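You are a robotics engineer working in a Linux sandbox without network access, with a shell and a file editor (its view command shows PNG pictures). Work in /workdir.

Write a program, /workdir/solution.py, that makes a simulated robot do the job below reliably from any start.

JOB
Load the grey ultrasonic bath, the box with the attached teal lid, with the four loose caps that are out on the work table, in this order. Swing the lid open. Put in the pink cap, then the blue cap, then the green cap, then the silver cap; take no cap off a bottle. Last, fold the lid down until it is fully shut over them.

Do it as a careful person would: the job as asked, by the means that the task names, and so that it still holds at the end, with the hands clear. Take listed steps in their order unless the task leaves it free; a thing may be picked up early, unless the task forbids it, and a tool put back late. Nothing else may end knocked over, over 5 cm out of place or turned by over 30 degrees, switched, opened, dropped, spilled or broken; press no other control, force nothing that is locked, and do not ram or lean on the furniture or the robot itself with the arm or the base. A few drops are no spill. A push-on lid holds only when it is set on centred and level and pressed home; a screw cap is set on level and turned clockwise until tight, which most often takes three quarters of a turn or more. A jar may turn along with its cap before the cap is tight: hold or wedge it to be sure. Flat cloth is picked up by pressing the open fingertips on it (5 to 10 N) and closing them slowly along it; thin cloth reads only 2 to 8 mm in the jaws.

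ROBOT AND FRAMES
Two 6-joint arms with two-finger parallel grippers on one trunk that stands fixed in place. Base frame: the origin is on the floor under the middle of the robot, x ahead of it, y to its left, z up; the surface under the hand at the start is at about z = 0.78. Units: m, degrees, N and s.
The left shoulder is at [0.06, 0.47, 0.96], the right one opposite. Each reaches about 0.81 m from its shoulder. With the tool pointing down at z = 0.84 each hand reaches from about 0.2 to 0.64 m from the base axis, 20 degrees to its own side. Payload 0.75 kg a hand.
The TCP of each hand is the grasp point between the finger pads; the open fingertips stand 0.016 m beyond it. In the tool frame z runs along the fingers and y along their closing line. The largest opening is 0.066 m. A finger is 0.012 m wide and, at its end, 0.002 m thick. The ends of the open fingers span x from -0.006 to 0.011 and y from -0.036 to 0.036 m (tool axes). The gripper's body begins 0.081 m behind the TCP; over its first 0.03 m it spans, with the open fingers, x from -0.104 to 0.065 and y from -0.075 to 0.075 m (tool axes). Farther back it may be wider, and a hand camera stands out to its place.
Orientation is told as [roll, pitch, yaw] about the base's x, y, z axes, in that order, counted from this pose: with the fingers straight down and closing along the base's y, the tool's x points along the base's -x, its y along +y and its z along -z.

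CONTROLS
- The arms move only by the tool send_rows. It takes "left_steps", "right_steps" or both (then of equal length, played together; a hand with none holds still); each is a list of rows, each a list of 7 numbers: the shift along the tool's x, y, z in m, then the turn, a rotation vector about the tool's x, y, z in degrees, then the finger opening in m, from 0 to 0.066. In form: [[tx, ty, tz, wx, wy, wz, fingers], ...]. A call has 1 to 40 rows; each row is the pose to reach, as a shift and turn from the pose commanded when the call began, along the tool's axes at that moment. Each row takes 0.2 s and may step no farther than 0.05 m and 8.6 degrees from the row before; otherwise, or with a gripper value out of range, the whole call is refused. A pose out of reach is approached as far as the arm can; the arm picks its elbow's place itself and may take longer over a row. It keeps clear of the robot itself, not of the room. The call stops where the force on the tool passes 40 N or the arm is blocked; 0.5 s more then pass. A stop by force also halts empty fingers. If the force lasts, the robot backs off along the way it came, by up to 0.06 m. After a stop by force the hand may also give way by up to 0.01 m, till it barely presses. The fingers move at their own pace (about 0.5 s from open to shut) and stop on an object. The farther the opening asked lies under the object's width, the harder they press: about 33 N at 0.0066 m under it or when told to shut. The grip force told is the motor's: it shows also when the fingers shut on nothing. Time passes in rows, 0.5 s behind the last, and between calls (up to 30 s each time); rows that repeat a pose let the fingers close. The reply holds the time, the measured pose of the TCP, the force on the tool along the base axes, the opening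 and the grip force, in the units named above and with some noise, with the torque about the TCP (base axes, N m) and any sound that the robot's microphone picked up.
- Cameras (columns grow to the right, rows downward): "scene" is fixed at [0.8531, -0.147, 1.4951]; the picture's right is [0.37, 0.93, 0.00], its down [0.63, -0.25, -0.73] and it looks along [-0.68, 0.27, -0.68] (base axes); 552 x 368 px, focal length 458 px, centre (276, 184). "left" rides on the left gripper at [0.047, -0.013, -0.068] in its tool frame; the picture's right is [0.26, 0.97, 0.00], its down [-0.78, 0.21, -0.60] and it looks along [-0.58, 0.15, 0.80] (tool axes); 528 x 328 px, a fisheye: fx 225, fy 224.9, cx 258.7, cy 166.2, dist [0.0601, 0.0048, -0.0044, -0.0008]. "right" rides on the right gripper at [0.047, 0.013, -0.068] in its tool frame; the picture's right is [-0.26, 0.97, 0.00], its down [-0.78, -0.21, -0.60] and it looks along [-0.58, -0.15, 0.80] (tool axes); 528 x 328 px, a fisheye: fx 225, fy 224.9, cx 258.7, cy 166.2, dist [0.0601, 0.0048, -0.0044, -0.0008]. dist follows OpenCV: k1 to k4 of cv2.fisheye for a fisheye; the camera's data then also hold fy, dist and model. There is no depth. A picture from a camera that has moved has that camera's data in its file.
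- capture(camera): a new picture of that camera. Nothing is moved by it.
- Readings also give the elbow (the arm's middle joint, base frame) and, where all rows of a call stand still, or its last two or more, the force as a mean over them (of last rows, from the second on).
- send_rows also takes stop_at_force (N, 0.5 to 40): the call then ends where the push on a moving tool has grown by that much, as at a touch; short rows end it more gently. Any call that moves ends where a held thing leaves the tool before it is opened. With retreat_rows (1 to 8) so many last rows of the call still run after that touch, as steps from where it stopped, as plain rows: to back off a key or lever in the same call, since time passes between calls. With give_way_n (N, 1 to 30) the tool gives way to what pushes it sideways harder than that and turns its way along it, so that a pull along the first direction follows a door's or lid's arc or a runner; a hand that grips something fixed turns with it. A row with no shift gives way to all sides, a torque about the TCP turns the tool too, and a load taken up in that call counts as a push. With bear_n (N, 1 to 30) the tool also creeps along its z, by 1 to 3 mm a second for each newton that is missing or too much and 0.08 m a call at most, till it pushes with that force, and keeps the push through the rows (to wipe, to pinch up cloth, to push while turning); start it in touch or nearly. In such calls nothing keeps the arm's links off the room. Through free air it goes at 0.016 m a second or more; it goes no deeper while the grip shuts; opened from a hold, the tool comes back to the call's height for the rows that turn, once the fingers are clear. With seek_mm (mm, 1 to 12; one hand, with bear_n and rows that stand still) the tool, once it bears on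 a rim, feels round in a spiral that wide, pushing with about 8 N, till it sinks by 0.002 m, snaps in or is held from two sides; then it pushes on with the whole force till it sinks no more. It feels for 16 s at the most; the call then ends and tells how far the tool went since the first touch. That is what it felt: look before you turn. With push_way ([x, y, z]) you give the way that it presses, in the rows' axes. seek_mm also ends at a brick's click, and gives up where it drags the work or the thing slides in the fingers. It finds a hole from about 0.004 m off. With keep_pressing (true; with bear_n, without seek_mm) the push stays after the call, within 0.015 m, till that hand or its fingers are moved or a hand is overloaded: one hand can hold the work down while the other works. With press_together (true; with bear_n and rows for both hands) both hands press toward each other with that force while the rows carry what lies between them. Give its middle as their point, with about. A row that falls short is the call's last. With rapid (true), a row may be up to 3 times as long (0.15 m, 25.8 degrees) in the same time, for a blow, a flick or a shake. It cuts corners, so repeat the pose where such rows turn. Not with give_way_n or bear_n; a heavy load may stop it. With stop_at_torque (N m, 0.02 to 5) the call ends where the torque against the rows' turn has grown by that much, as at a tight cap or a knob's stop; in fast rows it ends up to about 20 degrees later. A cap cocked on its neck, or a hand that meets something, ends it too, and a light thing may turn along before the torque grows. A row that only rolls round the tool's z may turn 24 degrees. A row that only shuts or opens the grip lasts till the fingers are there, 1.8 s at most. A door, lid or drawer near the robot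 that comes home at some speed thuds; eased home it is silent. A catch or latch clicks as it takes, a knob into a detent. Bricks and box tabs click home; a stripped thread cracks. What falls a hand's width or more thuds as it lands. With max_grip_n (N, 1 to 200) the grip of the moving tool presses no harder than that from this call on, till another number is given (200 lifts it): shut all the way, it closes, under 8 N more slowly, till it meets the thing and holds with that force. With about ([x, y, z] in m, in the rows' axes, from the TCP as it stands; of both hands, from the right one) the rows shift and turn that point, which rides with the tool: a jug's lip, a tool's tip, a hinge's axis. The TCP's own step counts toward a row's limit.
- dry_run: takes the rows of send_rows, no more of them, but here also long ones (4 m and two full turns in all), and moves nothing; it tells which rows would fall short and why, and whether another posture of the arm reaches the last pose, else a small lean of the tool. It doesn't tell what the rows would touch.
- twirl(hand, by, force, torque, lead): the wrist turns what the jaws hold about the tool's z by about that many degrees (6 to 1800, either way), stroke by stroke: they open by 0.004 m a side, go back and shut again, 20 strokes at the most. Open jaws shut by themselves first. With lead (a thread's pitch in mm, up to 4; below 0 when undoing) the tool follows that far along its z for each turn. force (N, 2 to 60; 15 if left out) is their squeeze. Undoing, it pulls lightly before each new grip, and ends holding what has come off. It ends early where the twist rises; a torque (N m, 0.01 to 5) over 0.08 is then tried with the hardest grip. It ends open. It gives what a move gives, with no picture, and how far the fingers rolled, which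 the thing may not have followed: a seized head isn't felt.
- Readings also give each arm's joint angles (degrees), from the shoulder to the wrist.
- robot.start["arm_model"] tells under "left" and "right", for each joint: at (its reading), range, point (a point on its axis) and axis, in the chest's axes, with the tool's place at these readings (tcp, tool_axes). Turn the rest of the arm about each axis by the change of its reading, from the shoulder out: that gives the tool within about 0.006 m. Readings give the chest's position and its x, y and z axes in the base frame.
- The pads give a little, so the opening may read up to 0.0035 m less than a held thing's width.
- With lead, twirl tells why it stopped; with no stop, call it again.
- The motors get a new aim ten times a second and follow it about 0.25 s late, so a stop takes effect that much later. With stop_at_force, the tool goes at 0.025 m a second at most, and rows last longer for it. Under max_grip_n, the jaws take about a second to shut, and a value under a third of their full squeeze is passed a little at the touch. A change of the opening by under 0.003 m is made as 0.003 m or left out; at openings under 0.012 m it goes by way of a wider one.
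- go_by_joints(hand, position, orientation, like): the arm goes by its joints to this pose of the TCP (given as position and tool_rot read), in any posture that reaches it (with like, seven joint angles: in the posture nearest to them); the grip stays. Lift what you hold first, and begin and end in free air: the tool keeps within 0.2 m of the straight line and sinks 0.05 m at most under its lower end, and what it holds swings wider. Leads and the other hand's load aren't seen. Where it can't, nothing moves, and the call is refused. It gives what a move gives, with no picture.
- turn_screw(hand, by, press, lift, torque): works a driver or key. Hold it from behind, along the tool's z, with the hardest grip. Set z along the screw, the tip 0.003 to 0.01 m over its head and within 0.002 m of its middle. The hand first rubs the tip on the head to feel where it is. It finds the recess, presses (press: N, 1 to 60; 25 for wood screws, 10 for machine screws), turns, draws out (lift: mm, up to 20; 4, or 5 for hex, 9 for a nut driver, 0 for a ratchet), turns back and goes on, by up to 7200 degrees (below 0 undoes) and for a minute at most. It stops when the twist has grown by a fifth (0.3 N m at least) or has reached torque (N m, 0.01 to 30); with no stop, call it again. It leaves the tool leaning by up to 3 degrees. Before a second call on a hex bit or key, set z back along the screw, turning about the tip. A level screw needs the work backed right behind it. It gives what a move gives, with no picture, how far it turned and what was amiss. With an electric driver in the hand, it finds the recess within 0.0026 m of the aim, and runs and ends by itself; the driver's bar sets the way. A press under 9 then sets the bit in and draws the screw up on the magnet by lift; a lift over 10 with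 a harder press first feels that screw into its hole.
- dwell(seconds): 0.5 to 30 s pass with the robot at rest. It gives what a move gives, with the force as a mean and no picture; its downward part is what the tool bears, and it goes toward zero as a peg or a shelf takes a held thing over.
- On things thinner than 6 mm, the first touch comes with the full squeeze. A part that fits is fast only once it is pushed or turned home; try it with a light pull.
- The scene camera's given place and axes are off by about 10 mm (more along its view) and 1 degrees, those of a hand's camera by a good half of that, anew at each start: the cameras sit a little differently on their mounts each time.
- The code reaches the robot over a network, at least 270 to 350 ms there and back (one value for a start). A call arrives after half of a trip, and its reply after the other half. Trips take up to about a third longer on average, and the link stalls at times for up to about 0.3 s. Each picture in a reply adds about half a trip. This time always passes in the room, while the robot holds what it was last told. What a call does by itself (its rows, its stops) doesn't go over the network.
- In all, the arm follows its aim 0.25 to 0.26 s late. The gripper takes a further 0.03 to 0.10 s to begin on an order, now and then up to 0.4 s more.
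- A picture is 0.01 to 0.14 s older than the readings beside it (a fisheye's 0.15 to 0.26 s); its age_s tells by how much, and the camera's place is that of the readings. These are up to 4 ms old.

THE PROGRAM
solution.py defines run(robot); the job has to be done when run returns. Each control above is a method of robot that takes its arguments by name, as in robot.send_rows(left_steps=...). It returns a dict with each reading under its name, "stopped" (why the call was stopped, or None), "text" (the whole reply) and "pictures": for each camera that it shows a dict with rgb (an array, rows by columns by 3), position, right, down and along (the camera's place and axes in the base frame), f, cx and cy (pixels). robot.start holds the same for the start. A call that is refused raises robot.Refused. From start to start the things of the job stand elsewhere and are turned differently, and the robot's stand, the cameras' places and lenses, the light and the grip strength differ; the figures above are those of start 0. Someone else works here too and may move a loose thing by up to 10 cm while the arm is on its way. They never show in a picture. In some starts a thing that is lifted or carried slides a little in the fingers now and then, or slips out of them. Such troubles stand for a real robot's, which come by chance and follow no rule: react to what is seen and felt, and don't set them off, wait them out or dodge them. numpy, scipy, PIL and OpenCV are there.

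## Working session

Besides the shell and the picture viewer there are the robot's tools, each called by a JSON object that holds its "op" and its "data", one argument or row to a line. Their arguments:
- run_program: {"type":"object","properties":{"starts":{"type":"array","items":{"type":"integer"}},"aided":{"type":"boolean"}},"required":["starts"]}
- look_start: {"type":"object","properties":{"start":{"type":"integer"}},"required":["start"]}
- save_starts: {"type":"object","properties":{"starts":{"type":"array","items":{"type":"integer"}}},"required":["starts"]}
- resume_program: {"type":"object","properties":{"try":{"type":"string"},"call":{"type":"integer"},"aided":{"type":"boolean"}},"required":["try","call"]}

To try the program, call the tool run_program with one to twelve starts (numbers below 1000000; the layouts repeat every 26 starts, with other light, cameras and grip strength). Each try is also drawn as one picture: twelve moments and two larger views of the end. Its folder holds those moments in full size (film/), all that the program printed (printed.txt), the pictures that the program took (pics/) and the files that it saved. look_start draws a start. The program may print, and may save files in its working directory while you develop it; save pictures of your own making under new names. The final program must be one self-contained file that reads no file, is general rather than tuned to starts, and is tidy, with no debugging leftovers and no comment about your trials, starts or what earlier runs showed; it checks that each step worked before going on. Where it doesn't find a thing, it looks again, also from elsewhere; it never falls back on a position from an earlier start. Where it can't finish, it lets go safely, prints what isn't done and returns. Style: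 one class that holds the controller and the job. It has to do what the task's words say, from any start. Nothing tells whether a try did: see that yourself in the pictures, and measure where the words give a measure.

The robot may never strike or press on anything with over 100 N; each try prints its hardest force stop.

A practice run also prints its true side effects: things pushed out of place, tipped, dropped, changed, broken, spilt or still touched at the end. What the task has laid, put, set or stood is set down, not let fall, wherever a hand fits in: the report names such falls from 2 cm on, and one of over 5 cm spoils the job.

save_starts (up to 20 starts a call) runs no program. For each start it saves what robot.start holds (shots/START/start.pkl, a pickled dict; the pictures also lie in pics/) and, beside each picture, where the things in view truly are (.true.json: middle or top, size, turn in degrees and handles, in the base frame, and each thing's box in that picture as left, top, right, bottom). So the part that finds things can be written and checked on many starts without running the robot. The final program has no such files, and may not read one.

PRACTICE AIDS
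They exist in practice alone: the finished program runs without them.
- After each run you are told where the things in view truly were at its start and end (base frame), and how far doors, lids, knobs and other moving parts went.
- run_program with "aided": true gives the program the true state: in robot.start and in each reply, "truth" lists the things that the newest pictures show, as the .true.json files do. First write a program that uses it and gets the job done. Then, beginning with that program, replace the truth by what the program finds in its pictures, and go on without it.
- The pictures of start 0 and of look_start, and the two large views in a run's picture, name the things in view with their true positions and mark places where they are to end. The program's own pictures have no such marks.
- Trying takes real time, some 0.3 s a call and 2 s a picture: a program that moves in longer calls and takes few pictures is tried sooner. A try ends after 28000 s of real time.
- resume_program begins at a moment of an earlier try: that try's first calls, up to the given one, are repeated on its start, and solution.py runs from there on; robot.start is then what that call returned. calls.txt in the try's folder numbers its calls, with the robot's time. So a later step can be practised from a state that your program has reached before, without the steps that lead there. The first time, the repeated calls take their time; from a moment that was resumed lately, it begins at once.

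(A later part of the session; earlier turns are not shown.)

```bash
cd /workdir && for s in 78002 78011; do echo == $s; grep -n go_by runs/041_start$s/calls.txt; ls runs/041_start$s/film; done; echo; for d in runs/041_*; do echo $d $(grep -c go_by $d/calls.txt); done; cat devwrap.py; cat old/wrapper_solution.py; cat tr.sh anom.sh
```

```text
== 78002
1:1 1.8 s go_by_joints
2:2 3.7 s go_by_joints
172:172 438.1 s go_by_joints
00_0s.png
01_15s.png
02_47s.png
03_76s.png
04_105s.png
05_132s.png
06_181s.png
07_239s.png
08_285s.png
09_366s.png
10_431s.png
11_492s.png
== 78011
1:1 1.6 s go_by_joints
2:2 3.6 s go_by_joints
147:147 404.5 s go_by_joints
00_0s.png
01_15s.png
02_49s.png
03_73s.png
04_107s.png
05_136s.png
06_176s.png
07_229s.png
08_290s.png
09_327s.png
10_411s.png
11_477s.png

runs/041_start78000 2
runs/041_start78001 2
runs/041_start78002 3
runs/041_start78003 2
runs/041_start78004 2
runs/041_start78005 2
runs/041_start78006 2
runs/041_start78007 2
runs/041_start78008 2
runs/041_start78009 2
runs/041_start78011 3
runs/041_start78013 2
import sys,os,time,pickle,traceback
sys.path.insert(0,'/workdir')
import numpy as np,cv2
import types
_src=open('/workdir/core.py').read()
for _a,_b in (("        if met < least or change","        self.note = (part, round(float(met), 2), round(float(change @ prior @ change), 1))\n"),
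              ("        if score < (0.5 if name","        self.score = score\n")):
    assert _src.count(_a)==1
    _src=_src.replace(_a,_b+_a)
core=types.ModuleType('core');sys.modules['core']=core;exec(compile(_src,'core.py','exec'),core.__dict__)
from core import *
np.set_printoptions(precision=3,suppress=True,linewidth=220)
def fmt(a):
    if isinstance(a,SimpleNamespace):
        if hasattr(a,'take'): return f'[{fmt(a.take)} {fmt(a.put)} total {a.cost:.1f}]'
        if hasattr(a,'cost'): return f"<{a.hand} {getattr(a,'hold','')} c={a.cost:.1f} {a.choice.round(3).tolist()}>"
        if hasattr(a,'camera'): return a.camera
        return str(vars(a))
    if isinstance(a,np.ndarray): return str(a.round(3).tolist()) if a.size<=6 else f'arr{a.shape}'
    if isinstance(a,(list,tuple)): return '['+', '.join(fmt(x) for x in a)+']'
    if callable(a): return 'fn'
    if isinstance(a,float): return f'{a:.4f}'
    if isinstance(a,dict): return str(list(a))
    return str(a)
class Proxy:
    def __init__(s,robot,dev): s._r=robot;s._d=dev;s.Refused=robot.Refused;s.start=robot.start;s.n=0;s.real={}
    def __getattr__(s,name):
        f=getattr(s._r,name)
        def g(**k):
            s.n+=1
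            t=time.time();r=s._d.meddle(name,f,k) or f(**k);s.real[name]=s.real.get(name,0)+time.time()-t
            if 't' in r: s._d.last=r
            if r.get('truth'): s._d.truth=r['truth']
            if r.get('stopped'): s._d.log(f'!! STOPPED {name}: {r["stopped"]}');print('stopped',s.n,r['stopped'][:90])
            txt=r.get('text','')
            for line in txt.split('\n'):
                if any(w in line.lower() for w in('sound','heard','short','reach','thud','click','left the','slid')): s._d.log('   ## '+line[:300]);r.get('stopped') or print(s.n,line[:100])
            s._d.replies.append((s.n,name,k,{a:b for a,b in r.items() if a!='pictures'}))
            return r
        return g
class Dev(BathLoader):
    def __init__(s,robot):
        s.depth=0;s.f=open('trace.txt','w');s.t0=time.time();s.views=[];s.replies=[];s.truth=None;s.last=robot.start;s.notes=[]
        os.makedirs('ov',exist_ok=True)
        super().__init__(Proxy(robot,s))
    faults=()
    def fault(s,*key):
        for f in s.faults:
            if tuple(f[:len(key)])==key:
                s.faults.remove(f);s.log(f'?? FAULT {f}');return f
    def meddle(s,name,f,k):
        """Practice only: let go of a load on purpose, to exercise the recovery."""
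        if name!='send_rows' or 'max_grip_n' in k: return
        key=next(iter(k));rows=k[key];hand=key[:-6]
        what=s.held[1] if s.held else 'lid' if s.gap[hand]==0 else None
        s.count=s.count+1 if what and what==getattr(s,'what',None) else 0;s.what=what
        F=s.fault('drop',what,s.count)
        if not F: return
        f(**{key:rows[:max(1,int(len(rows)*F[3]))]})
        f(**{key:[[0]*6+[0.034]]*2});r=dict(f(**{key:[[0]*6+[0.0 if s.held else 0.034]]*2}))
        r['stopped']='(practice) the load left the tool';return r
    def log(s,t):
        s.f.write(f"{s.robot.n:4d} {s.last.get('t',0):6.1f} "+'  '*s.depth+t+'\n');s.f.flush()
    def capture(s,camera):
        v=super().capture(camera);s.view=v
        s.views.append(dict(n=s.robot.n,camera=camera,lens=v.lens,reading={k:x for k,x in s.reading.items() if k not in('pictures','text')},state=s.state.copy(),cov=s.covariance.copy(),caps={k:dict(vars(c)) for k,c in s.caps.items()},white=dict(s.white),truth=s.truth,held=s.held))
        return v
    def fuse(s,view,part,*a):
        s.note=None;r=super().fuse(view,part,*a);s.notes.append(f"{'+' if r else '-'}{s.note}");return r
    def see_cap(s,view,name):
        s.score=0;r=super().see_cap(view,name);s.notes.append(f"{name}:{s.score:.2f}");return r
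    def look(s,camera,sought=()):
        s.notes=[];r=super().look(camera,sought);v=s.view
        im=cv2.resize(v.lens['rgb'],None,fx=2,fy=2,interpolation=cv2.INTER_CUBIC)
        for part,col in [('lid',(255,0,0))]+[(n,(255,255,0) if n in r else (255,0,255)) for n,c in s.caps.items() if c.known]:
            pts,_=s.outline(v,part,s.state)
            for p in s.part_pixels(v,part,s.state,pts):
                if np.isfinite(p).all() and np.abs(p).max()<5000: cv2.circle(im,tuple(int(x) for x in (p*2+0.5).round()),1,col,-1)
        cv2.putText(im,f'{len(s.views)-1} {camera} #{s.robot.n}',(8,30),0,1,(255,0,0),2)
        cv2.imwrite(f'ov/{len(s.views)-1:03d}.jpg',im[...,::-1],[cv2.IMWRITE_JPEG_QUALITY,88])
        s.views[-1]['after']=s.state.copy();s.views[-1]['caps_after']={k:dict(vars(c)) for k,c in s.caps.items()}
        caps=' '.join(f"{n[0]}{'L' if c.lying else ''}{'T' if c.floor>TABLE else ''}({s.state[CAP[n]][0]:.3f},{s.state[CAP[n]][1]:.3f})" for n,c in s.caps.items() if c.known)
        s.log(f"look[{len(s.views)-1}] {camera} {sorted(r)} bath({s.state[0]:.4f},{s.state[1]:.4f},{s.state[2]/DEG:.1f}) lid {s.state[3]/DEG:.1f} {caps} | "+' '.join(s.notes).replace("'",'').replace(', ',','))
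        return r
    def reach(s,hand,path,tolerance=0.0015):
        n=s.robot.n;r=super().reach(hand,path,tolerance)
        d=forward(hand,s.true_joints(hand))[0]-forward(hand,path[-1])[0]
        s.log(f"reach {hand} -> {r} calls {s.robot.n-n} miss {(d*1000).round(1)}");return r
def wrap(name):
    f=getattr(BathLoader,name)
    def g(s,*a,**k):
        s.log(f"{name}({', '.join(fmt(x) for x in a)})");s.depth+=1;t=time.process_time()
        try: r=f(s,*a,**k)
        finally: s.depth-=1
        if r is not None: s.log(f"  = {fmt(r)}")
        return r
    setattr(Dev,name,g)
def quiet(name):
    f=getattr(BathLoader,name)
    def g(s,*a,**k):
        t=time.process_time();r=f(s,*a,**k)
        s.log(f"{name}({', '.join(fmt(x) for x in a)}) = {fmt(r)} [{time.process_time()-t:.1f}s]");return r
    setattr(Dev,name,g)
for n in 'calibrate measure_lid take_lid leave_lid carry_lid swing_lid set_lid find_cap confirm_cap check_load pick_cap put_cap cap_lost deliver load_cap give_up'.split(): wrap(n)
for n in 'plan_leg plan_pick plan_put plan_transfer grip cap_stays bath_stays'.split(): quiet(n)
_pt,_ps,_pp=Dev.plan_transfer,BathLoader.plan_swing,Dev.plan_put
def plan_transfer(s,name,may):
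    F=s.fault('cap',name)
    if F: s.state[CAP[name]][:2]+=F[2:4]
    F=s.fault('bath',name)
    if F:
        b=s.state[BATH].copy();s.state[BATH]+=F[2:5];s.move_load(b)
    return _pt(s,name,may)
def plan_swing(s,end):
    F=s.fault('bath','open' if end>1 else 'shut')
    if F:
        b=s.state[BATH].copy();s.state[BATH]+=F[2:5];s.move_load(b)
    return _ps(s,end)
Dev.plan_transfer=plan_transfer;Dev.plan_swing=plan_swing
def run(robot):
    d=Dev(robot)
    if os.path.exists('/workdir/faults.txt'):
        for i,line in enumerate(open('/workdir/faults.txt')):
            try: os.mkdir(f'/workdir/faultlock/{i}')
            except FileExistsError: continue
            d.faults=eval(line);print('faults',d.faults);break
    try: d.run()
    except Exception: print(traceback.format_exc()[-1500:])
    finally:
        pickle.dump(d.views,open('views.pkl','wb'));pickle.dump(d.replies,open('replies.pkl','wb'))
        print(f"calls {d.robot.n} t {d.last.get('t')} real {time.time()-d.t0:.0f} cpu {time.process_time():.0f}",{k:round(v) for k,v in d.robot.real.items()})
import sys
sys.path.insert(0, '/workdir')
from devwrap import run
#!/bin/bash
# short trace: no plan/grip details
grep -v "plan_put\|plan_pick\|  = \(True\|left\|right\)$\|cap_stays.*True\|grip(.*0.06\|put_cap\|deliver\|pick_cap\|= \[\[" $1/trace.txt | sed 's/ [pbgs]L\?T\?(0[^)]*)//g; s/\(pink\|blue\|green\|silver\):0.00//g; s/  */ /g' | cut -c1-${2:-200}
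#!/bin/bash
for r in "$@"; do echo "== $r  relays $(grep -c 'plan_transfer' $r/trace.txt) putcosts $(grep -o 'deliver([a-z]*, <[a-z]*  c=[0-9.]*' $r/trace.txt | sed 's/.*c=//' | tr '\n' ' ')"; grep -- "-(lid,0.[4-9]\|##\|STOP\|False\|find_cap\|lost\|give_up\|None$" $r/trace.txt | sed 's/ [pbgs]L\?T\?(0[^)]*)//g; s/\(pink\|blue\|green\|silver\):0.00//g; s/  */ /g' | cut -c1-170; done
```

```bash
cd /workdir && for s in 78002 78011; do echo == $s; awk 'NR>48{printf "%s:%s:%s  ", $1,$2,substr($4,1,4)} END{print ""}' runs/041_start$s/calls.txt | fold -w 200; done
```

```text
== 78002
49:135.6:send  50:135.9:capt  51:139.8:send  52:141.2:send  53:141.5:capt  54:148.4:send  55:148.7:capt  56:155.7:send  57:165.3:send  58:165.6:capt  59:169.4:send  60:169.8:capt  61:172.2:send  62:17
4.4:send  63:176.2:send  64:180.8:send  65:181.0:capt  66:182.3:capt  67:185.0:send  68:187.2:send  69:188.8:send  70:190.4:send  71:192.4:send  72:194.0:send  73:195.4:send  74:196.8:send  75:198.0:s
end  76:200.4:send  77:201.8:send  78:202.1:capt  79:207.0:send  80:221.1:send  81:221.3:capt  82:224.5:send  83:224.8:capt  84:227.2:send  85:229.4:send  86:231.2:send  87:238.8:send  88:239.2:capt  
89:240.2:capt  90:243.1:send  91:245.1:send  92:246.9:send  93:248.3:send  94:249.7:send  95:250.8:send  96:252.9:send  97:254.3:send  98:254.6:capt  99:259.1:send  100:270.4:send  101:270.7:capt  102
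:273.4:send  103:273.7:capt  104:276.0:send  105:278.4:send  106:280.2:send  107:284.3:send  108:284.6:capt  109:285.7:capt  110:288.8:send  111:290.4:send  112:292.0:send  113:293.6:send  114:296.0:s
end  115:297.6:send  116:299.2:send  117:301.2:send  118:302.8:send  119:304.2:send  120:305.8:send  121:307.0:send  122:309.6:send  123:311.0:send  124:311.3:capt  125:316.6:send  126:331.7:send  127
:332.0:capt  128:334.8:send  129:335.0:capt  130:337.3:send  131:338.9:send  132:341.1:send  133:342.9:send  134:347.2:send  135:347.5:capt  136:348.7:capt  137:351.9:send  138:353.5:send  139:355.9:s
end  140:357.9:send  141:359.3:send  142:360.9:send  143:362.1:send  144:364.9:send  145:366.3:send  146:366.6:capt  147:371.5:send  148:385.6:send  149:385.9:capt  150:389.9:send  151:390.1:capt  152
:392.6:send  153:394.8:send  154:396.6:send  155:402.9:send  156:408.2:send  157:408.5:capt  158:409.8:capt  159:413.1:send  160:415.5:send  161:417.5:send  162:419.1:send  163:420.8:send  164:422.1:s
end  165:423.5:send  166:425.1:send  167:426.3:send  168:428.9:send  169:430.8:send  170:431.0:capt  171:437.1:send  172:438.1:go_b  173:444.6:send  174:446.0:send  175:446.3:capt  176:447.5:capt  177
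:451.3:send  178:453.3:send  179:455.1:send  180:458.0:send  181:463.7:send  182:469.1:send  183:474.7:send  184:480.1:send  185:481.5:send  186:483.7:send  187:484.0:capt  188:486.1:send  189:487.5:s
end  190:487.8:capt  191:491.5:send  
== 78011
49:142.7:send  50:143.0:capt  51:150.6:send  52:156.8:send  53:158.9:send  54:159.2:capt  55:165.5:send  56:175.8:send  57:176.2:capt  58:179.0:send  59:179.4:capt  60:181.8:send  61:184.2:send  62:18
6.0:send  63:191.2:send  64:191.5:capt  65:192.2:capt  66:194.9:send  67:196.9:send  68:198.8:send  69:200.2:send  70:201.7:send  71:202.9:send  72:205.0:send  73:206.5:send  74:206.8:capt  75:212.1:s
end  76:229.4:send  77:229.8:capt  78:232.8:send  79:233.1:capt  80:235.7:send  81:238.0:send  82:240.0:send  83:246.2:send  84:251.6:send  85:251.9:capt  86:252.7:capt  87:256.1:send  88:258.8:send  
89:260.4:send  90:262.5:send  91:264.2:send  92:265.9:send  93:267.3:send  94:270.2:send  95:271.6:send  96:271.9:capt  97:278.2:send  98:289.8:send  99:290.1:capt  100:293.0:send  101:293.3:capt  102
:295.6:send  103:297.3:send  104:299.6:send  105:301.4:send  106:305.1:send  107:305.4:capt  108:306.2:capt  109:309.0:send  110:311.1:send  111:312.9:send  112:314.2:send  113:315.7:send  114:316.9:s
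end  115:319.0:send  116:320.9:send  117:321.2:capt  118:326.8:send  119:347.6:send  120:347.9:capt  121:350.8:send  122:351.1:capt  123:353.6:send  124:355.9:send  125:357.9:send  126:364.5:send  127
:364.9:capt  128:365.7:capt  129:369.2:send  130:370.9:send  131:372.5:send  132:374.1:send  133:376.6:send  134:378.2:send  135:380.3:send  136:381.9:send  137:383.6:send  138:386.1:send  139:387.5:s
end  140:388.9:send  141:390.5:send  142:392.2:send  143:395.0:send  144:396.4:send  145:396.7:capt  146:403.4:send  147:404.5:go_b  148:410.6:send  149:411.0:capt  150:417.6:send  151:426.3:send  152
:427.8:send  153:428.1:capt  154:428.9:capt  155:432.4:send  156:434.5:send  157:436.1:send  158:437.9:send  159:440.5:send  160:446.7:send  161:452.8:send  162:458.4:send  163:463.8:send  164:466.1:s
end  165:468.4:send  166:468.7:capt  167:470.8:send  168:472.2:send  169:472.6:capt  170:476.5:send  
```

```bash
cd /workdir && cat > solution.py <<'EOF'
def run(robot):
    print(robot.start.get("stopped"))
    print(robot.start["text"][:1500])
EOF
ls runs | tail -3
```

```text
041_start78009
041_start78011
041_start78013
```

{"op": "resume_program", "data": {
  "try": "041_start78011",
  "call": 136,
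  "aided": true
}}

```text
start 78011: the program ran to its end; ended at 382 s after 0 calls; force stops 0; side effects: spare roll on/cap is still touched; picture: runs/042_start78011/film.png
truly, at the start (base frame, m): bath lid middle [0.428, 0.048, 0.903], turned to -0.0 degrees (shut 0.0, open 100.0); spray cap middle [0.49, 0.15, 0.794], turned -90.0 degrees; spray cap middle [0.45, -0.151, 0.794], turned -90.0 degrees; spray cap middle [0.41, 0.15, 0.794], turned -90.0 degrees; roll-on cap middle [0.38, -0.15, 0.794], turned -90.0 degrees; bath start button middle [0.38, 0.101, 0.836], slid to -0.0 (shut 0.0, open 0.003); ultrasonic bath middle [0.428, 0.043, 0.842], turned -174.0 degrees; ultrasonic bath cord middle [0.457, -0.142, 0.791]
truly, at the end (base frame, m): bath lid middle [0.436, -0.025, 0.962], turned to 98.9 degrees (shut 0.0, open 100.0); spray cap middle [0.419, 0.03, 0.849], turned -111.0 degrees; bath top [0.428, 0.046, 0.835], turned -174.0 degrees; spray cap middle [0.413, 0.059, 0.849], turned -139.0 degrees; spray cap middle [0.467, 0.034, 0.849], turned -100.0 degrees; roll-on cap middle [0.458, 0.058, 0.867], turned 177.0 degrees; ultrasonic bath middle [0.428, 0.043, 0.842], turned -174.0 degrees; bath start button middle [0.38, 0.101, 0.836], slid to -0.0 (shut 0.0, open 0.003); ultrasonic bath cord middle [0.457, -0.144, 0.791]; taped carton middle [0.761, 0.07, 0.894], turned -90.0 degrees; chipped board middle [0.783, -0.004, 0.786], turned -90.0 degrees; ultrasonic bath plug middle [0.65, -0.25, 0.801], turned -88.0 degrees; stopper tub middle [0.801, 0.226, 0.808], turned -75.0 degrees
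truly, parts that move: bath lid turns from 0 (shut) to 100 (open) degrees: -0 at the start, -0 to 100 on the way, 98.9 at the end; bath start button slides from 0 (shut) to 3 (open) mm: -0 at the start, -0 to -0 on the way, -0 at the end
None
t: 381.9
left_position: [0.2778, 0.4213, 1.1037]
left_tool_rot: [-0.1, -0.3, 0.0]
left_contact_force: [2.5, -0.3, 0.0]
left_mean force: [2.34, -0.55, 0.44]
left_wrist_torque: [0.02, -0.01, -0.03]
left_finger_gap: 0.066
left_gripper_force: 0.0
left_joint angles: [12.6, -25.3, 0.0, 106.3, 0.0, 98.7, 12.5]
left_elbow: [-0.0119, 0.4861, 1.2572]
right_position: [0.4596, 0.0621, 0.8747]
right_tool_rot: [-17.5, -19.3, 73.8]
right_contact_force: [22.2, 33.5, -0.3]
right_mean force: [6.72, 10.97, -2.94]
right_wrist_torque: [-0.39, 0.29, -0.1]
right_finger_gap: 0.0149
right_gripper_force: 13.2
right_joint angles: [56.4, 58.4, 0.0, 33.9, -12.3, 64.9, -11.5]
right_elbow: [0.2191, -0.231, 1.0671]
right joints allow a turn about the tool's z of: [180.0, -160.0]
chest position: [-0.0002, 0.0002, 0.96]
chest axes: [[1.0, 0.0, 0.0], [0.0, 1.0, 0.0], [0.0, 0.0, 1.0]]
```

{"op": "resume_program", "data": {
  "try": "041_start78011",
  "call": 137,
  "aided": true
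}}

```text
start 78011: the program ran to its end; ended at 384 s after 0 calls; force stops 0; side effects: spare roll on/cap is still touched; picture: runs/043_start78011/film.png
truly, at the start (base frame, m): bath lid middle [0.428, 0.048, 0.903], turned to -0.0 degrees (shut 0.0, open 100.0); spray cap middle [0.49, 0.15, 0.794], turned -90.0 degrees; spray cap middle [0.45, -0.151, 0.794], turned -90.0 degrees; spray cap middle [0.41, 0.15, 0.794], turned -90.0 degrees; roll-on cap middle [0.38, -0.15, 0.794], turned -90.0 degrees; bath start button middle [0.38, 0.101, 0.836], slid to -0.0 (shut 0.0, open 0.003); ultrasonic bath middle [0.428, 0.043, 0.842], turned -174.0 degrees; ultrasonic bath cord middle [0.457, -0.142, 0.791]
truly, at the end (base frame, m): bath lid middle [0.436, -0.025, 0.962], turned to 98.9 degrees (shut 0.0, open 100.0); spray cap middle [0.419, 0.03, 0.849], turned -111.0 degrees; bath top [0.428, 0.046, 0.835], turned -174.0 degrees; spray cap middle [0.413, 0.059, 0.849], turned -139.0 degrees; spray cap middle [0.467, 0.034, 0.849], turned -100.0 degrees; roll-on cap middle [0.456, 0.054, 0.864], turned 177.0 degrees; ultrasonic bath middle [0.428, 0.043, 0.842], turned -174.0 degrees; bath start button middle [0.38, 0.101, 0.836], slid to -0.0 (shut 0.0, open 0.003); ultrasonic bath cord middle [0.457, -0.144, 0.791]; taped carton middle [0.761, 0.07, 0.894], turned -90.0 degrees; chipped board middle [0.783, -0.004, 0.786], turned -90.0 degrees; ultrasonic bath plug middle [0.65, -0.25, 0.801], turned -88.0 degrees; stopper tub middle [0.801, 0.226, 0.808], turned -75.0 degrees
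truly, parts that move: bath lid turns from 0 (shut) to 100 (open) degrees: -0 at the start, -0 to 98.9 on the way, 98.9 at the end; bath start button slides from 0 (shut) to 3 (open) mm: -0 at the start, -0 to -0 on the way, -0 at the end
None
t: 383.6
left_position: [0.2778, 0.4213, 1.1038]
left_tool_rot: [-0.1, -0.4, 0.0]
left_contact_force: [2.4, -0.3, 0.0]
left_mean force: [2.27, -0.52, 0.43]
left_wrist_torque: [0.02, -0.01, -0.03]
left_finger_gap: 0.066
left_gripper_force: 0.0
left_joint angles: [12.6, -25.3, 0.0, 106.3, 0.0, 98.7, 12.5]
left_elbow: [-0.0119, 0.4861, 1.2572]
right_position: [0.4575, 0.058, 0.8716]
right_tool_rot: [-17.0, -18.0, 73.2]
right_contact_force: [19.2, 29.1, -1.7]
right_mean force: [17.57, 27.44, -1.7]
right_wrist_torque: [0.12, -0.18, 0.03]
right_finger_gap: 0.0149
right_gripper_force: 13.2
right_joint angles: [56.4, 58.3, 0.0, 34.3, -12.3, 65.9, -11.3]
right_elbow: [0.2191, -0.231, 1.0671]
right joints allow a turn about the tool's z of: [180.0, -160.0]
chest position: [-0.0002, 0.0002, 0.96]
chest axes: [[1.0, 0.0, 0.0], [0.0, 1.0, 0.0], [0.0, 0.0, 1.0]]
```

{"op": "resume_program", "data": {
  "try": "041_start78011",
  "call": 139,
  "aided": true
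}}

```text
start 78011: the program ran to its end; ended at 388 s after 0 calls; force stops 1, the hardest at 40 N; side effects: none; picture: runs/044_start78011/film.png
truly, at the start (base frame, m): bath lid middle [0.428, 0.048, 0.903], turned to -0.0 degrees (shut 0.0, open 100.0); spray cap middle [0.49, 0.15, 0.794], turned -90.0 degrees; spray cap middle [0.45, -0.151, 0.794], turned -90.0 degrees; spray cap middle [0.41, 0.15, 0.794], turned -90.0 degrees; roll-on cap middle [0.38, -0.15, 0.794], turned -90.0 degrees; bath start button middle [0.38, 0.101, 0.836], slid to -0.0 (shut 0.0, open 0.003); ultrasonic bath middle [0.428, 0.043, 0.842], turned -174.0 degrees; ultrasonic bath cord middle [0.457, -0.142, 0.791]
truly, at the end (base frame, m): bath lid middle [0.436, -0.025, 0.962], turned to 98.9 degrees (shut 0.0, open 100.0); spray cap middle [0.419, 0.03, 0.849], turned -111.0 degrees; bath top [0.428, 0.046, 0.835], turned -174.0 degrees; spray cap middle [0.413, 0.059, 0.849], turned -139.0 degrees; spray cap middle [0.467, 0.034, 0.849], turned -100.0 degrees; roll-on cap middle [0.458, 0.054, 0.849], turned 175.0 degrees; ultrasonic bath middle [0.428, 0.043, 0.842], turned -174.0 degrees; bath start button middle [0.38, 0.101, 0.836], slid to -0.0 (shut 0.0, open 0.003); ultrasonic bath cord middle [0.457, -0.144, 0.791]; taped carton middle [0.761, 0.07, 0.894], turned -90.0 degrees; chipped board middle [0.783, -0.004, 0.786], turned -90.0 degrees; ultrasonic bath plug middle [0.65, -0.25, 0.801], turned -88.0 degrees; stopper tub middle [0.801, 0.226, 0.808], turned -75.0 degrees
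truly, parts that move: bath lid turns from 0 (shut) to 100 (open) degrees: -0 at the start, -0 to 98.9 on the way, 98.9 at the end; bath start button slides from 0 (shut) to 3 (open) mm: -0 at the start, -0 to -0 on the way, -0 at the end
stopped in row 3 (right hand): the force on the tool passed its limit at 40 N (the readings are from after the stop); the commanded pose is now the measured one
t: 387.5
left_position: [0.2777, 0.4213, 1.1038]
left_tool_rot: [-0.1, -0.4, 0.0]
left_contact_force: [2.3, -0.1, 2.2]
left_wrist_torque: [0.06, 0.28, 0.01]
left_finger_gap: 0.066
left_gripper_force: 0.1
left_joint angles: [12.6, -25.3, 0.0, 106.3, 0.0, 98.7, 12.5]
left_elbow: [-0.013, 0.4859, 1.257]
right_position: [0.4536, 0.058, 0.8841]
right_tool_rot: [-17.1, -18.7, 73.2]
right_contact_force: [-9.9, -15.0, 1.3]
right_wrist_torque: [-0.24, 0.21, -0.07]
right_finger_gap: 0.0238
right_gripper_force: 0.1
right_joint angles: [56.7, 56.2, 0.0, 36.2, -12.4, 65.6, -10.7]
right_elbow: [0.215, -0.2338, 1.0769]
right joints allow a turn about the tool's z of: [180.0, -160.0]
chest position: [-0.0002, 0.0002, 0.96]
chest axes: [[1.0, 0.0, 0.0], [0.0, 1.0, 0.0], [0.0, 0.0, 1.0]]
stops so far: 1, the hardest at 40 N
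stopped in row 3 (right hand): the force on the tool passed its limit at 40 N (the readings are from after the stop); the commanded pose is now the measured one
```

{"op": "resume_program", "data": {
  "try": "041_start78002",
  "call": 164,
  "aided": true
}}

```text
start 78002: the program ran to its end; ended at 422 s after 0 calls; force stops 0; side effects: none; picture: runs/045_start78002/film.png
truly, at the start (base frame, m): bath lid middle [0.489, -0.005, 0.903], turned to -0.0 degrees (shut 0.0, open 100.0); spray cap middle [0.49, 0.1, 0.794], turned -90.0 degrees; spray cap middle [0.449, -0.201, 0.794], turned -89.0 degrees; spray cap middle [0.41, 0.1, 0.794], turned -90.0 degrees; roll-on cap middle [0.38, -0.2, 0.794], turned -90.0 degrees; ultrasonic bath cord middle [0.471, -0.194, 0.791]; ultrasonic bath middle [0.489, -0.01, 0.842], turned 176.0 degrees
truly, at the end (base frame, m): bath lid middle [0.484, -0.079, 0.962], turned to 99.4 degrees (shut 0.0, open 100.0); spray cap middle [0.49, -0.018, 0.849], turned -68.0 degrees; bath top [0.489, -0.007, 0.835], turned 176.0 degrees; spray cap middle [0.528, -0.022, 0.849], turned -65.0 degrees; spray cap middle [0.455, -0.024, 0.849], turned -117.0 degrees; roll-on cap middle [0.473, 0.006, 0.849], turned 163.0 degrees; ultrasonic bath middle [0.489, -0.01, 0.842], turned 176.0 degrees; ultrasonic bath cord middle [0.471, -0.194, 0.791]; taped carton middle [0.761, 0.02, 0.894], turned -90.0 degrees; chipped board middle [0.783, -0.054, 0.786], turned -90.0 degrees; stopper tub middle [0.801, 0.176, 0.808], turned -75.0 degrees
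truly, parts that move: bath lid turns from 0 (shut) to 100 (open) degrees: -0 at the start, -0 to 100 on the way, 99.4 at the end
None
t: 422.1
left_position: [0.2775, 0.421, 1.1006]
left_tool_rot: [0.0, 0.2, 0.3]
left_contact_force: [1.5, -0.7, 0.3]
left_mean force: [2.53, -0.5, 0.24]
left_wrist_torque: [-0.06, -0.01, 0.0]
left_finger_gap: 0.0657
left_gripper_force: 0.0
left_joint angles: [12.7, -25.1, 0.0, 106.8, 0.0, 98.5, 13.0]
left_elbow: [-0.012, 0.4857, 1.2571]
right_position: [0.4732, -0.0018, 0.8697]
right_tool_rot: [-3.2, -13.2, 53.0]
right_contact_force: [3.9, 5.1, 5.8]
right_mean force: [4.78, 6.13, 6.23]
right_wrist_torque: [-0.2, 0.29, 0.01]
right_finger_gap: 0.0244
right_gripper_force: 0.0
right_joint angles: [49.3, 54.7, 0.0, 39.4, -2.4, 72.7, -2.9]
right_elbow: [0.242, -0.2578, 1.0849]
right joints allow a turn about the tool's z of: [170.0, -170.0]
chest position: [0.0001, -0.0001, 0.96]
chest axes: [[1.0, 0.0, 0.0], [0.0, 1.0, 0.0], [0.0, 0.0, 1.0]]
```

{"op": "resume_program", "data": {
  "try": "041_start78002",
  "call": 169,
  "aided": true
}}

```text
start 78002: the program ran to its end; ended at 431 s after 0 calls; force stops 1, the hardest at 40 N; side effects: none; picture: runs/046_start78002/film.png
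truly, at the start (base frame, m): bath lid middle [0.489, -0.005, 0.903], turned to -0.0 degrees (shut 0.0, open 100.0); spray cap middle [0.49, 0.1, 0.794], turned -90.0 degrees; spray cap middle [0.449, -0.201, 0.794], turned -89.0 degrees; spray cap middle [0.41, 0.1, 0.794], turned -90.0 degrees; roll-on cap middle [0.38, -0.2, 0.794], turned -90.0 degrees; ultrasonic bath cord middle [0.471, -0.194, 0.791]; ultrasonic bath middle [0.489, -0.01, 0.842], turned 176.0 degrees
truly, at the end (base frame, m): bath lid middle [0.484, -0.079, 0.962], turned to 99.4 degrees (shut 0.0, open 100.0); spray cap middle [0.49, -0.018, 0.849], turned -68.0 degrees; bath top [0.489, -0.007, 0.835], turned 176.0 degrees; spray cap middle [0.528, -0.022, 0.849], turned -65.0 degrees; spray cap middle [0.455, -0.024, 0.849], turned -117.0 degrees; roll-on cap middle [0.473, 0.006, 0.849], turned 163.0 degrees; bath start button middle [0.451, 0.055, 0.836], slid to -0.0 (shut 0.0, open 0.003); ultrasonic bath middle [0.489, -0.01, 0.842], turned 176.0 degrees; ultrasonic bath cord middle [0.471, -0.194, 0.791]; taped carton middle [0.761, 0.02, 0.894], turned -90.0 degrees; chipped board middle [0.783, -0.054, 0.786], turned -90.0 degrees; stopper tub middle [0.801, 0.176, 0.808], turned -75.0 degrees
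truly, parts that move: bath lid turns from 0 (shut) to 100 (open) degrees: -0 at the start, -0 to 99.4 on the way, 99.4 at the end; bath start button slides from 0 (shut) to 3 (open) mm: -0 at the start, -0 to -0 on the way, -0 at the end
None
t: 430.8
left_position: [0.2774, 0.421, 1.1008]
left_tool_rot: [0.1, 0.2, 0.3]
left_contact_force: [-1.7, 0.7, -1.5]
left_mean force: [-0.75, 0.97, -1.68]
left_wrist_torque: [-0.17, -0.2, -0.05]
left_finger_gap: 0.0657
left_gripper_force: 0.0
left_joint angles: [12.8, -25.1, 0.0, 106.7, 0.0, 98.6, 13.0]
left_elbow: [-0.012, 0.4857, 1.2571]
right_position: [0.4463, -0.0184, 0.9897]
right_tool_rot: [-3.3, -14.6, 53.7]
right_contact_force: [-2.2, -3.4, -9.5]
right_mean force: [-1.94, -3.3, -9.93]
right_wrist_torque: [0.37, -0.2, 0.04]
right_finger_gap: 0.066
right_gripper_force: 0.0
right_joint angles: [50.3, 42.4, 0.0, 39.7, -2.5, 83.2, -3.1]
right_elbow: [0.217, -0.2808, 1.1409]
right joints allow a turn about the tool's z of: [170.0, -170.0]
chest position: [0.0001, -0.0001, 0.96]
chest axes: [[1.0, 0.0, 0.0], [0.0, 1.0, 0.0], [0.0, 0.0, 1.0]]
stops so far: 1, the hardest at 40 N
```

{"op": "resume_program", "data": {
  "try": "041_start78011",
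  "call": 141,
  "aided": true
}}

```text
start 78011: the program ran to its end; ended at 391 s after 0 calls; force stops 2, the hardest at 40 N; side effects: none; picture: runs/047_start78011/film.png
truly, at the start (base frame, m): bath lid middle [0.428, 0.048, 0.903], turned to -0.0 degrees (shut 0.0, open 100.0); spray cap middle [0.49, 0.15, 0.794], turned -90.0 degrees; spray cap middle [0.45, -0.151, 0.794], turned -90.0 degrees; spray cap middle [0.41, 0.15, 0.794], turned -90.0 degrees; roll-on cap middle [0.38, -0.15, 0.794], turned -90.0 degrees; bath start button middle [0.38, 0.101, 0.836], slid to -0.0 (shut 0.0, open 0.003); ultrasonic bath middle [0.428, 0.043, 0.842], turned -174.0 degrees; ultrasonic bath cord middle [0.457, -0.142, 0.791]
truly, at the end (base frame, m): bath lid middle [0.436, -0.025, 0.962], turned to 98.9 degrees (shut 0.0, open 100.0); spray cap middle [0.419, 0.03, 0.849], turned -111.0 degrees; bath top [0.428, 0.046, 0.835], turned -174.0 degrees; spray cap middle [0.413, 0.059, 0.849], turned -139.0 degrees; spray cap middle [0.467, 0.034, 0.849], turned -100.0 degrees; roll-on cap middle [0.458, 0.054, 0.849], turned 175.0 degrees; ultrasonic bath middle [0.428, 0.043, 0.842], turned -174.0 degrees; bath start button middle [0.38, 0.101, 0.836], slid to -0.0 (shut 0.0, open 0.003); ultrasonic bath cord middle [0.457, -0.144, 0.791]; taped carton middle [0.761, 0.07, 0.894], turned -90.0 degrees; chipped board middle [0.783, -0.004, 0.786], turned -90.0 degrees; ultrasonic bath plug middle [0.65, -0.25, 0.801], turned -88.0 degrees; stopper tub middle [0.801, 0.226, 0.808], turned -75.0 degrees
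truly, parts that move: bath lid turns from 0 (shut) to 100 (open) degrees: -0 at the start, -0 to 98.9 on the way, 98.9 at the end; bath start button slides from 0 (shut) to 3 (open) mm: -0 at the start, -0 to -0 on the way, -0 at the end
None
t: 390.5
left_position: [0.2777, 0.4213, 1.1037]
left_tool_rot: [-0.1, -0.4, 0.0]
left_contact_force: [2.0, 0.0, 1.6]
left_wrist_torque: [0.05, 0.23, 0.01]
left_finger_gap: 0.066
left_gripper_force: 0.1
left_joint angles: [12.6, -25.3, 0.0, 106.3, 0.0, 98.6, 12.5]
left_elbow: [-0.013, 0.4859, 1.257]
right_position: [0.4528, 0.0586, 0.8977]
right_tool_rot: [-17.6, -19.7, 73.4]
right_contact_force: [8.1, 10.8, 5.2]
right_wrist_torque: [-0.3, 0.36, -0.13]
right_finger_gap: 0.0238
right_gripper_force: 0.1
right_joint angles: [56.8, 54.5, 0.0, 37.3, -12.6, 65.2, -10.5]
right_elbow: [0.212, -0.2368, 1.0859]
right joints allow a turn about the tool's z of: [180.0, -160.0]
chest position: [-0.0002, 0.0002, 0.96]
chest axes: [[1.0, 0.0, 0.0], [0.0, 1.0, 0.0], [0.0, 0.0, 1.0]]
stops so far: 2, the hardest at 40 N
```

```bash
cd /workdir && cp core.py solution.py && cmp solution.py runs/041_start78000/solution.py && cmp solution.py runs/040_start78024/solution.py && python3 -m py_compile solution.py && grep -n -E "^(import|from) |open\(|pickle|truth" solution.py
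```

```text
9:from types import SimpleNamespace
11:import cv2
12:import numpy as np
13:from scipy.ndimage import distance_transform_edt, map_coordinates
14:from scipy.spatial.transform import Rotation
```

{"op": "run_program", "data": {
  "starts": [78014,78016]
}}

```text
start 78014: the program ran to its end; ended at 436 s after 161 calls; force stops 0; side effects: none; picture: runs/048_start78014/film.png
truly, at the start (base frame, m): bath lid middle [0.37, -0.049, 0.903], turned to -0.0 degrees (shut 0.0, open 100.0); spray cap middle [0.49, 0.15, 0.794], turned -90.0 degrees; spray cap middle [0.45, -0.15, 0.794], turned -90.0 degrees; spray cap middle [0.41, 0.15, 0.794], turned -90.0 degrees; roll-on cap middle [0.38, -0.15, 0.794], turned -90.0 degrees; bath start button middle [0.408, -0.109, 0.836], slid to -0.0 (shut 0.0, open 0.003); ultrasonic bath middle [0.37, -0.044, 0.842], turned -3.0 degrees; ultrasonic bath cord middle [0.547, -0.092, 0.791]
truly, at the end (base frame, m): bath lid middle [0.37, -0.048, 0.903], turned to -0.0 degrees (shut 0.0, open 100.0); bath top [0.37, -0.046, 0.835], turned -3.0 degrees; bath start button middle [0.409, -0.108, 0.836], slid to -0.0 (shut 0.0, open 0.003)
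truly, parts that move: bath lid turns from 0 (shut) to 100 (open) degrees: -0 at the start, -0 to 100 on the way, -0 at the end; bath start button slides from 0 (shut) to 3 (open) mm: -0 at the start, -0 to -0 on the way, -0 at the end
The four caps are in the bath and its lid is shut.

start 78016: the program ran to its end; ended at 534 s after 199 calls; force stops 0; side effects: none; picture: runs/048_start78016/film.png
truly, at the start (base frame, m): bath lid middle [0.404, -0.028, 0.903], turned to -0.0 degrees (shut 0.0, open 100.0); spray cap middle [0.49, 0.1, 0.794], turned -90.0 degrees; spray cap middle [0.45, -0.2, 0.794], turned -90.0 degrees; spray cap middle [0.41, 0.1, 0.794], turned -90.0 degrees; roll-on cap middle [0.38, -0.2, 0.794], turned -90.0 degrees; bath start button middle [0.437, -0.091, 0.836], slid to -0.0 (shut 0.0, open 0.003); ultrasonic bath middle [0.404, -0.023, 0.842], turned -8.0 degrees; ultrasonic bath cord middle [0.554, -0.128, 0.791]
truly, at the end (base frame, m): bath lid middle [0.404, -0.028, 0.903], turned to -0.0 degrees (shut 0.0, open 100.0); bath top [0.404, -0.026, 0.835], turned -8.0 degrees
truly, parts that move: bath lid turns from 0 (shut) to 100 (open) degrees: -0 at the start, -0 to 100 on the way, -0 at the end; bath start button slides from 0 (shut) to 3 (open) mm: -0 at the start, -0 to -0 on the way, -0 at the end
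The four caps are in the bath and its lid is shut.
```

```bash
cd /workdir && rm -f v/a.png; python3 final_check.py runs/048_*; cmp solution.py core.py && echo same
```

```text
same
```

View /workdir/v/a.png

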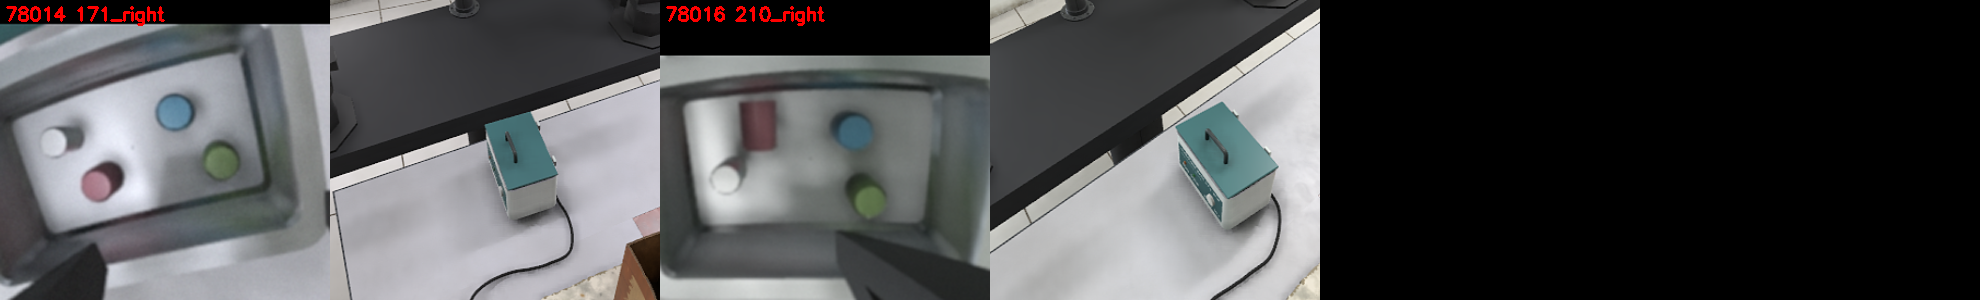

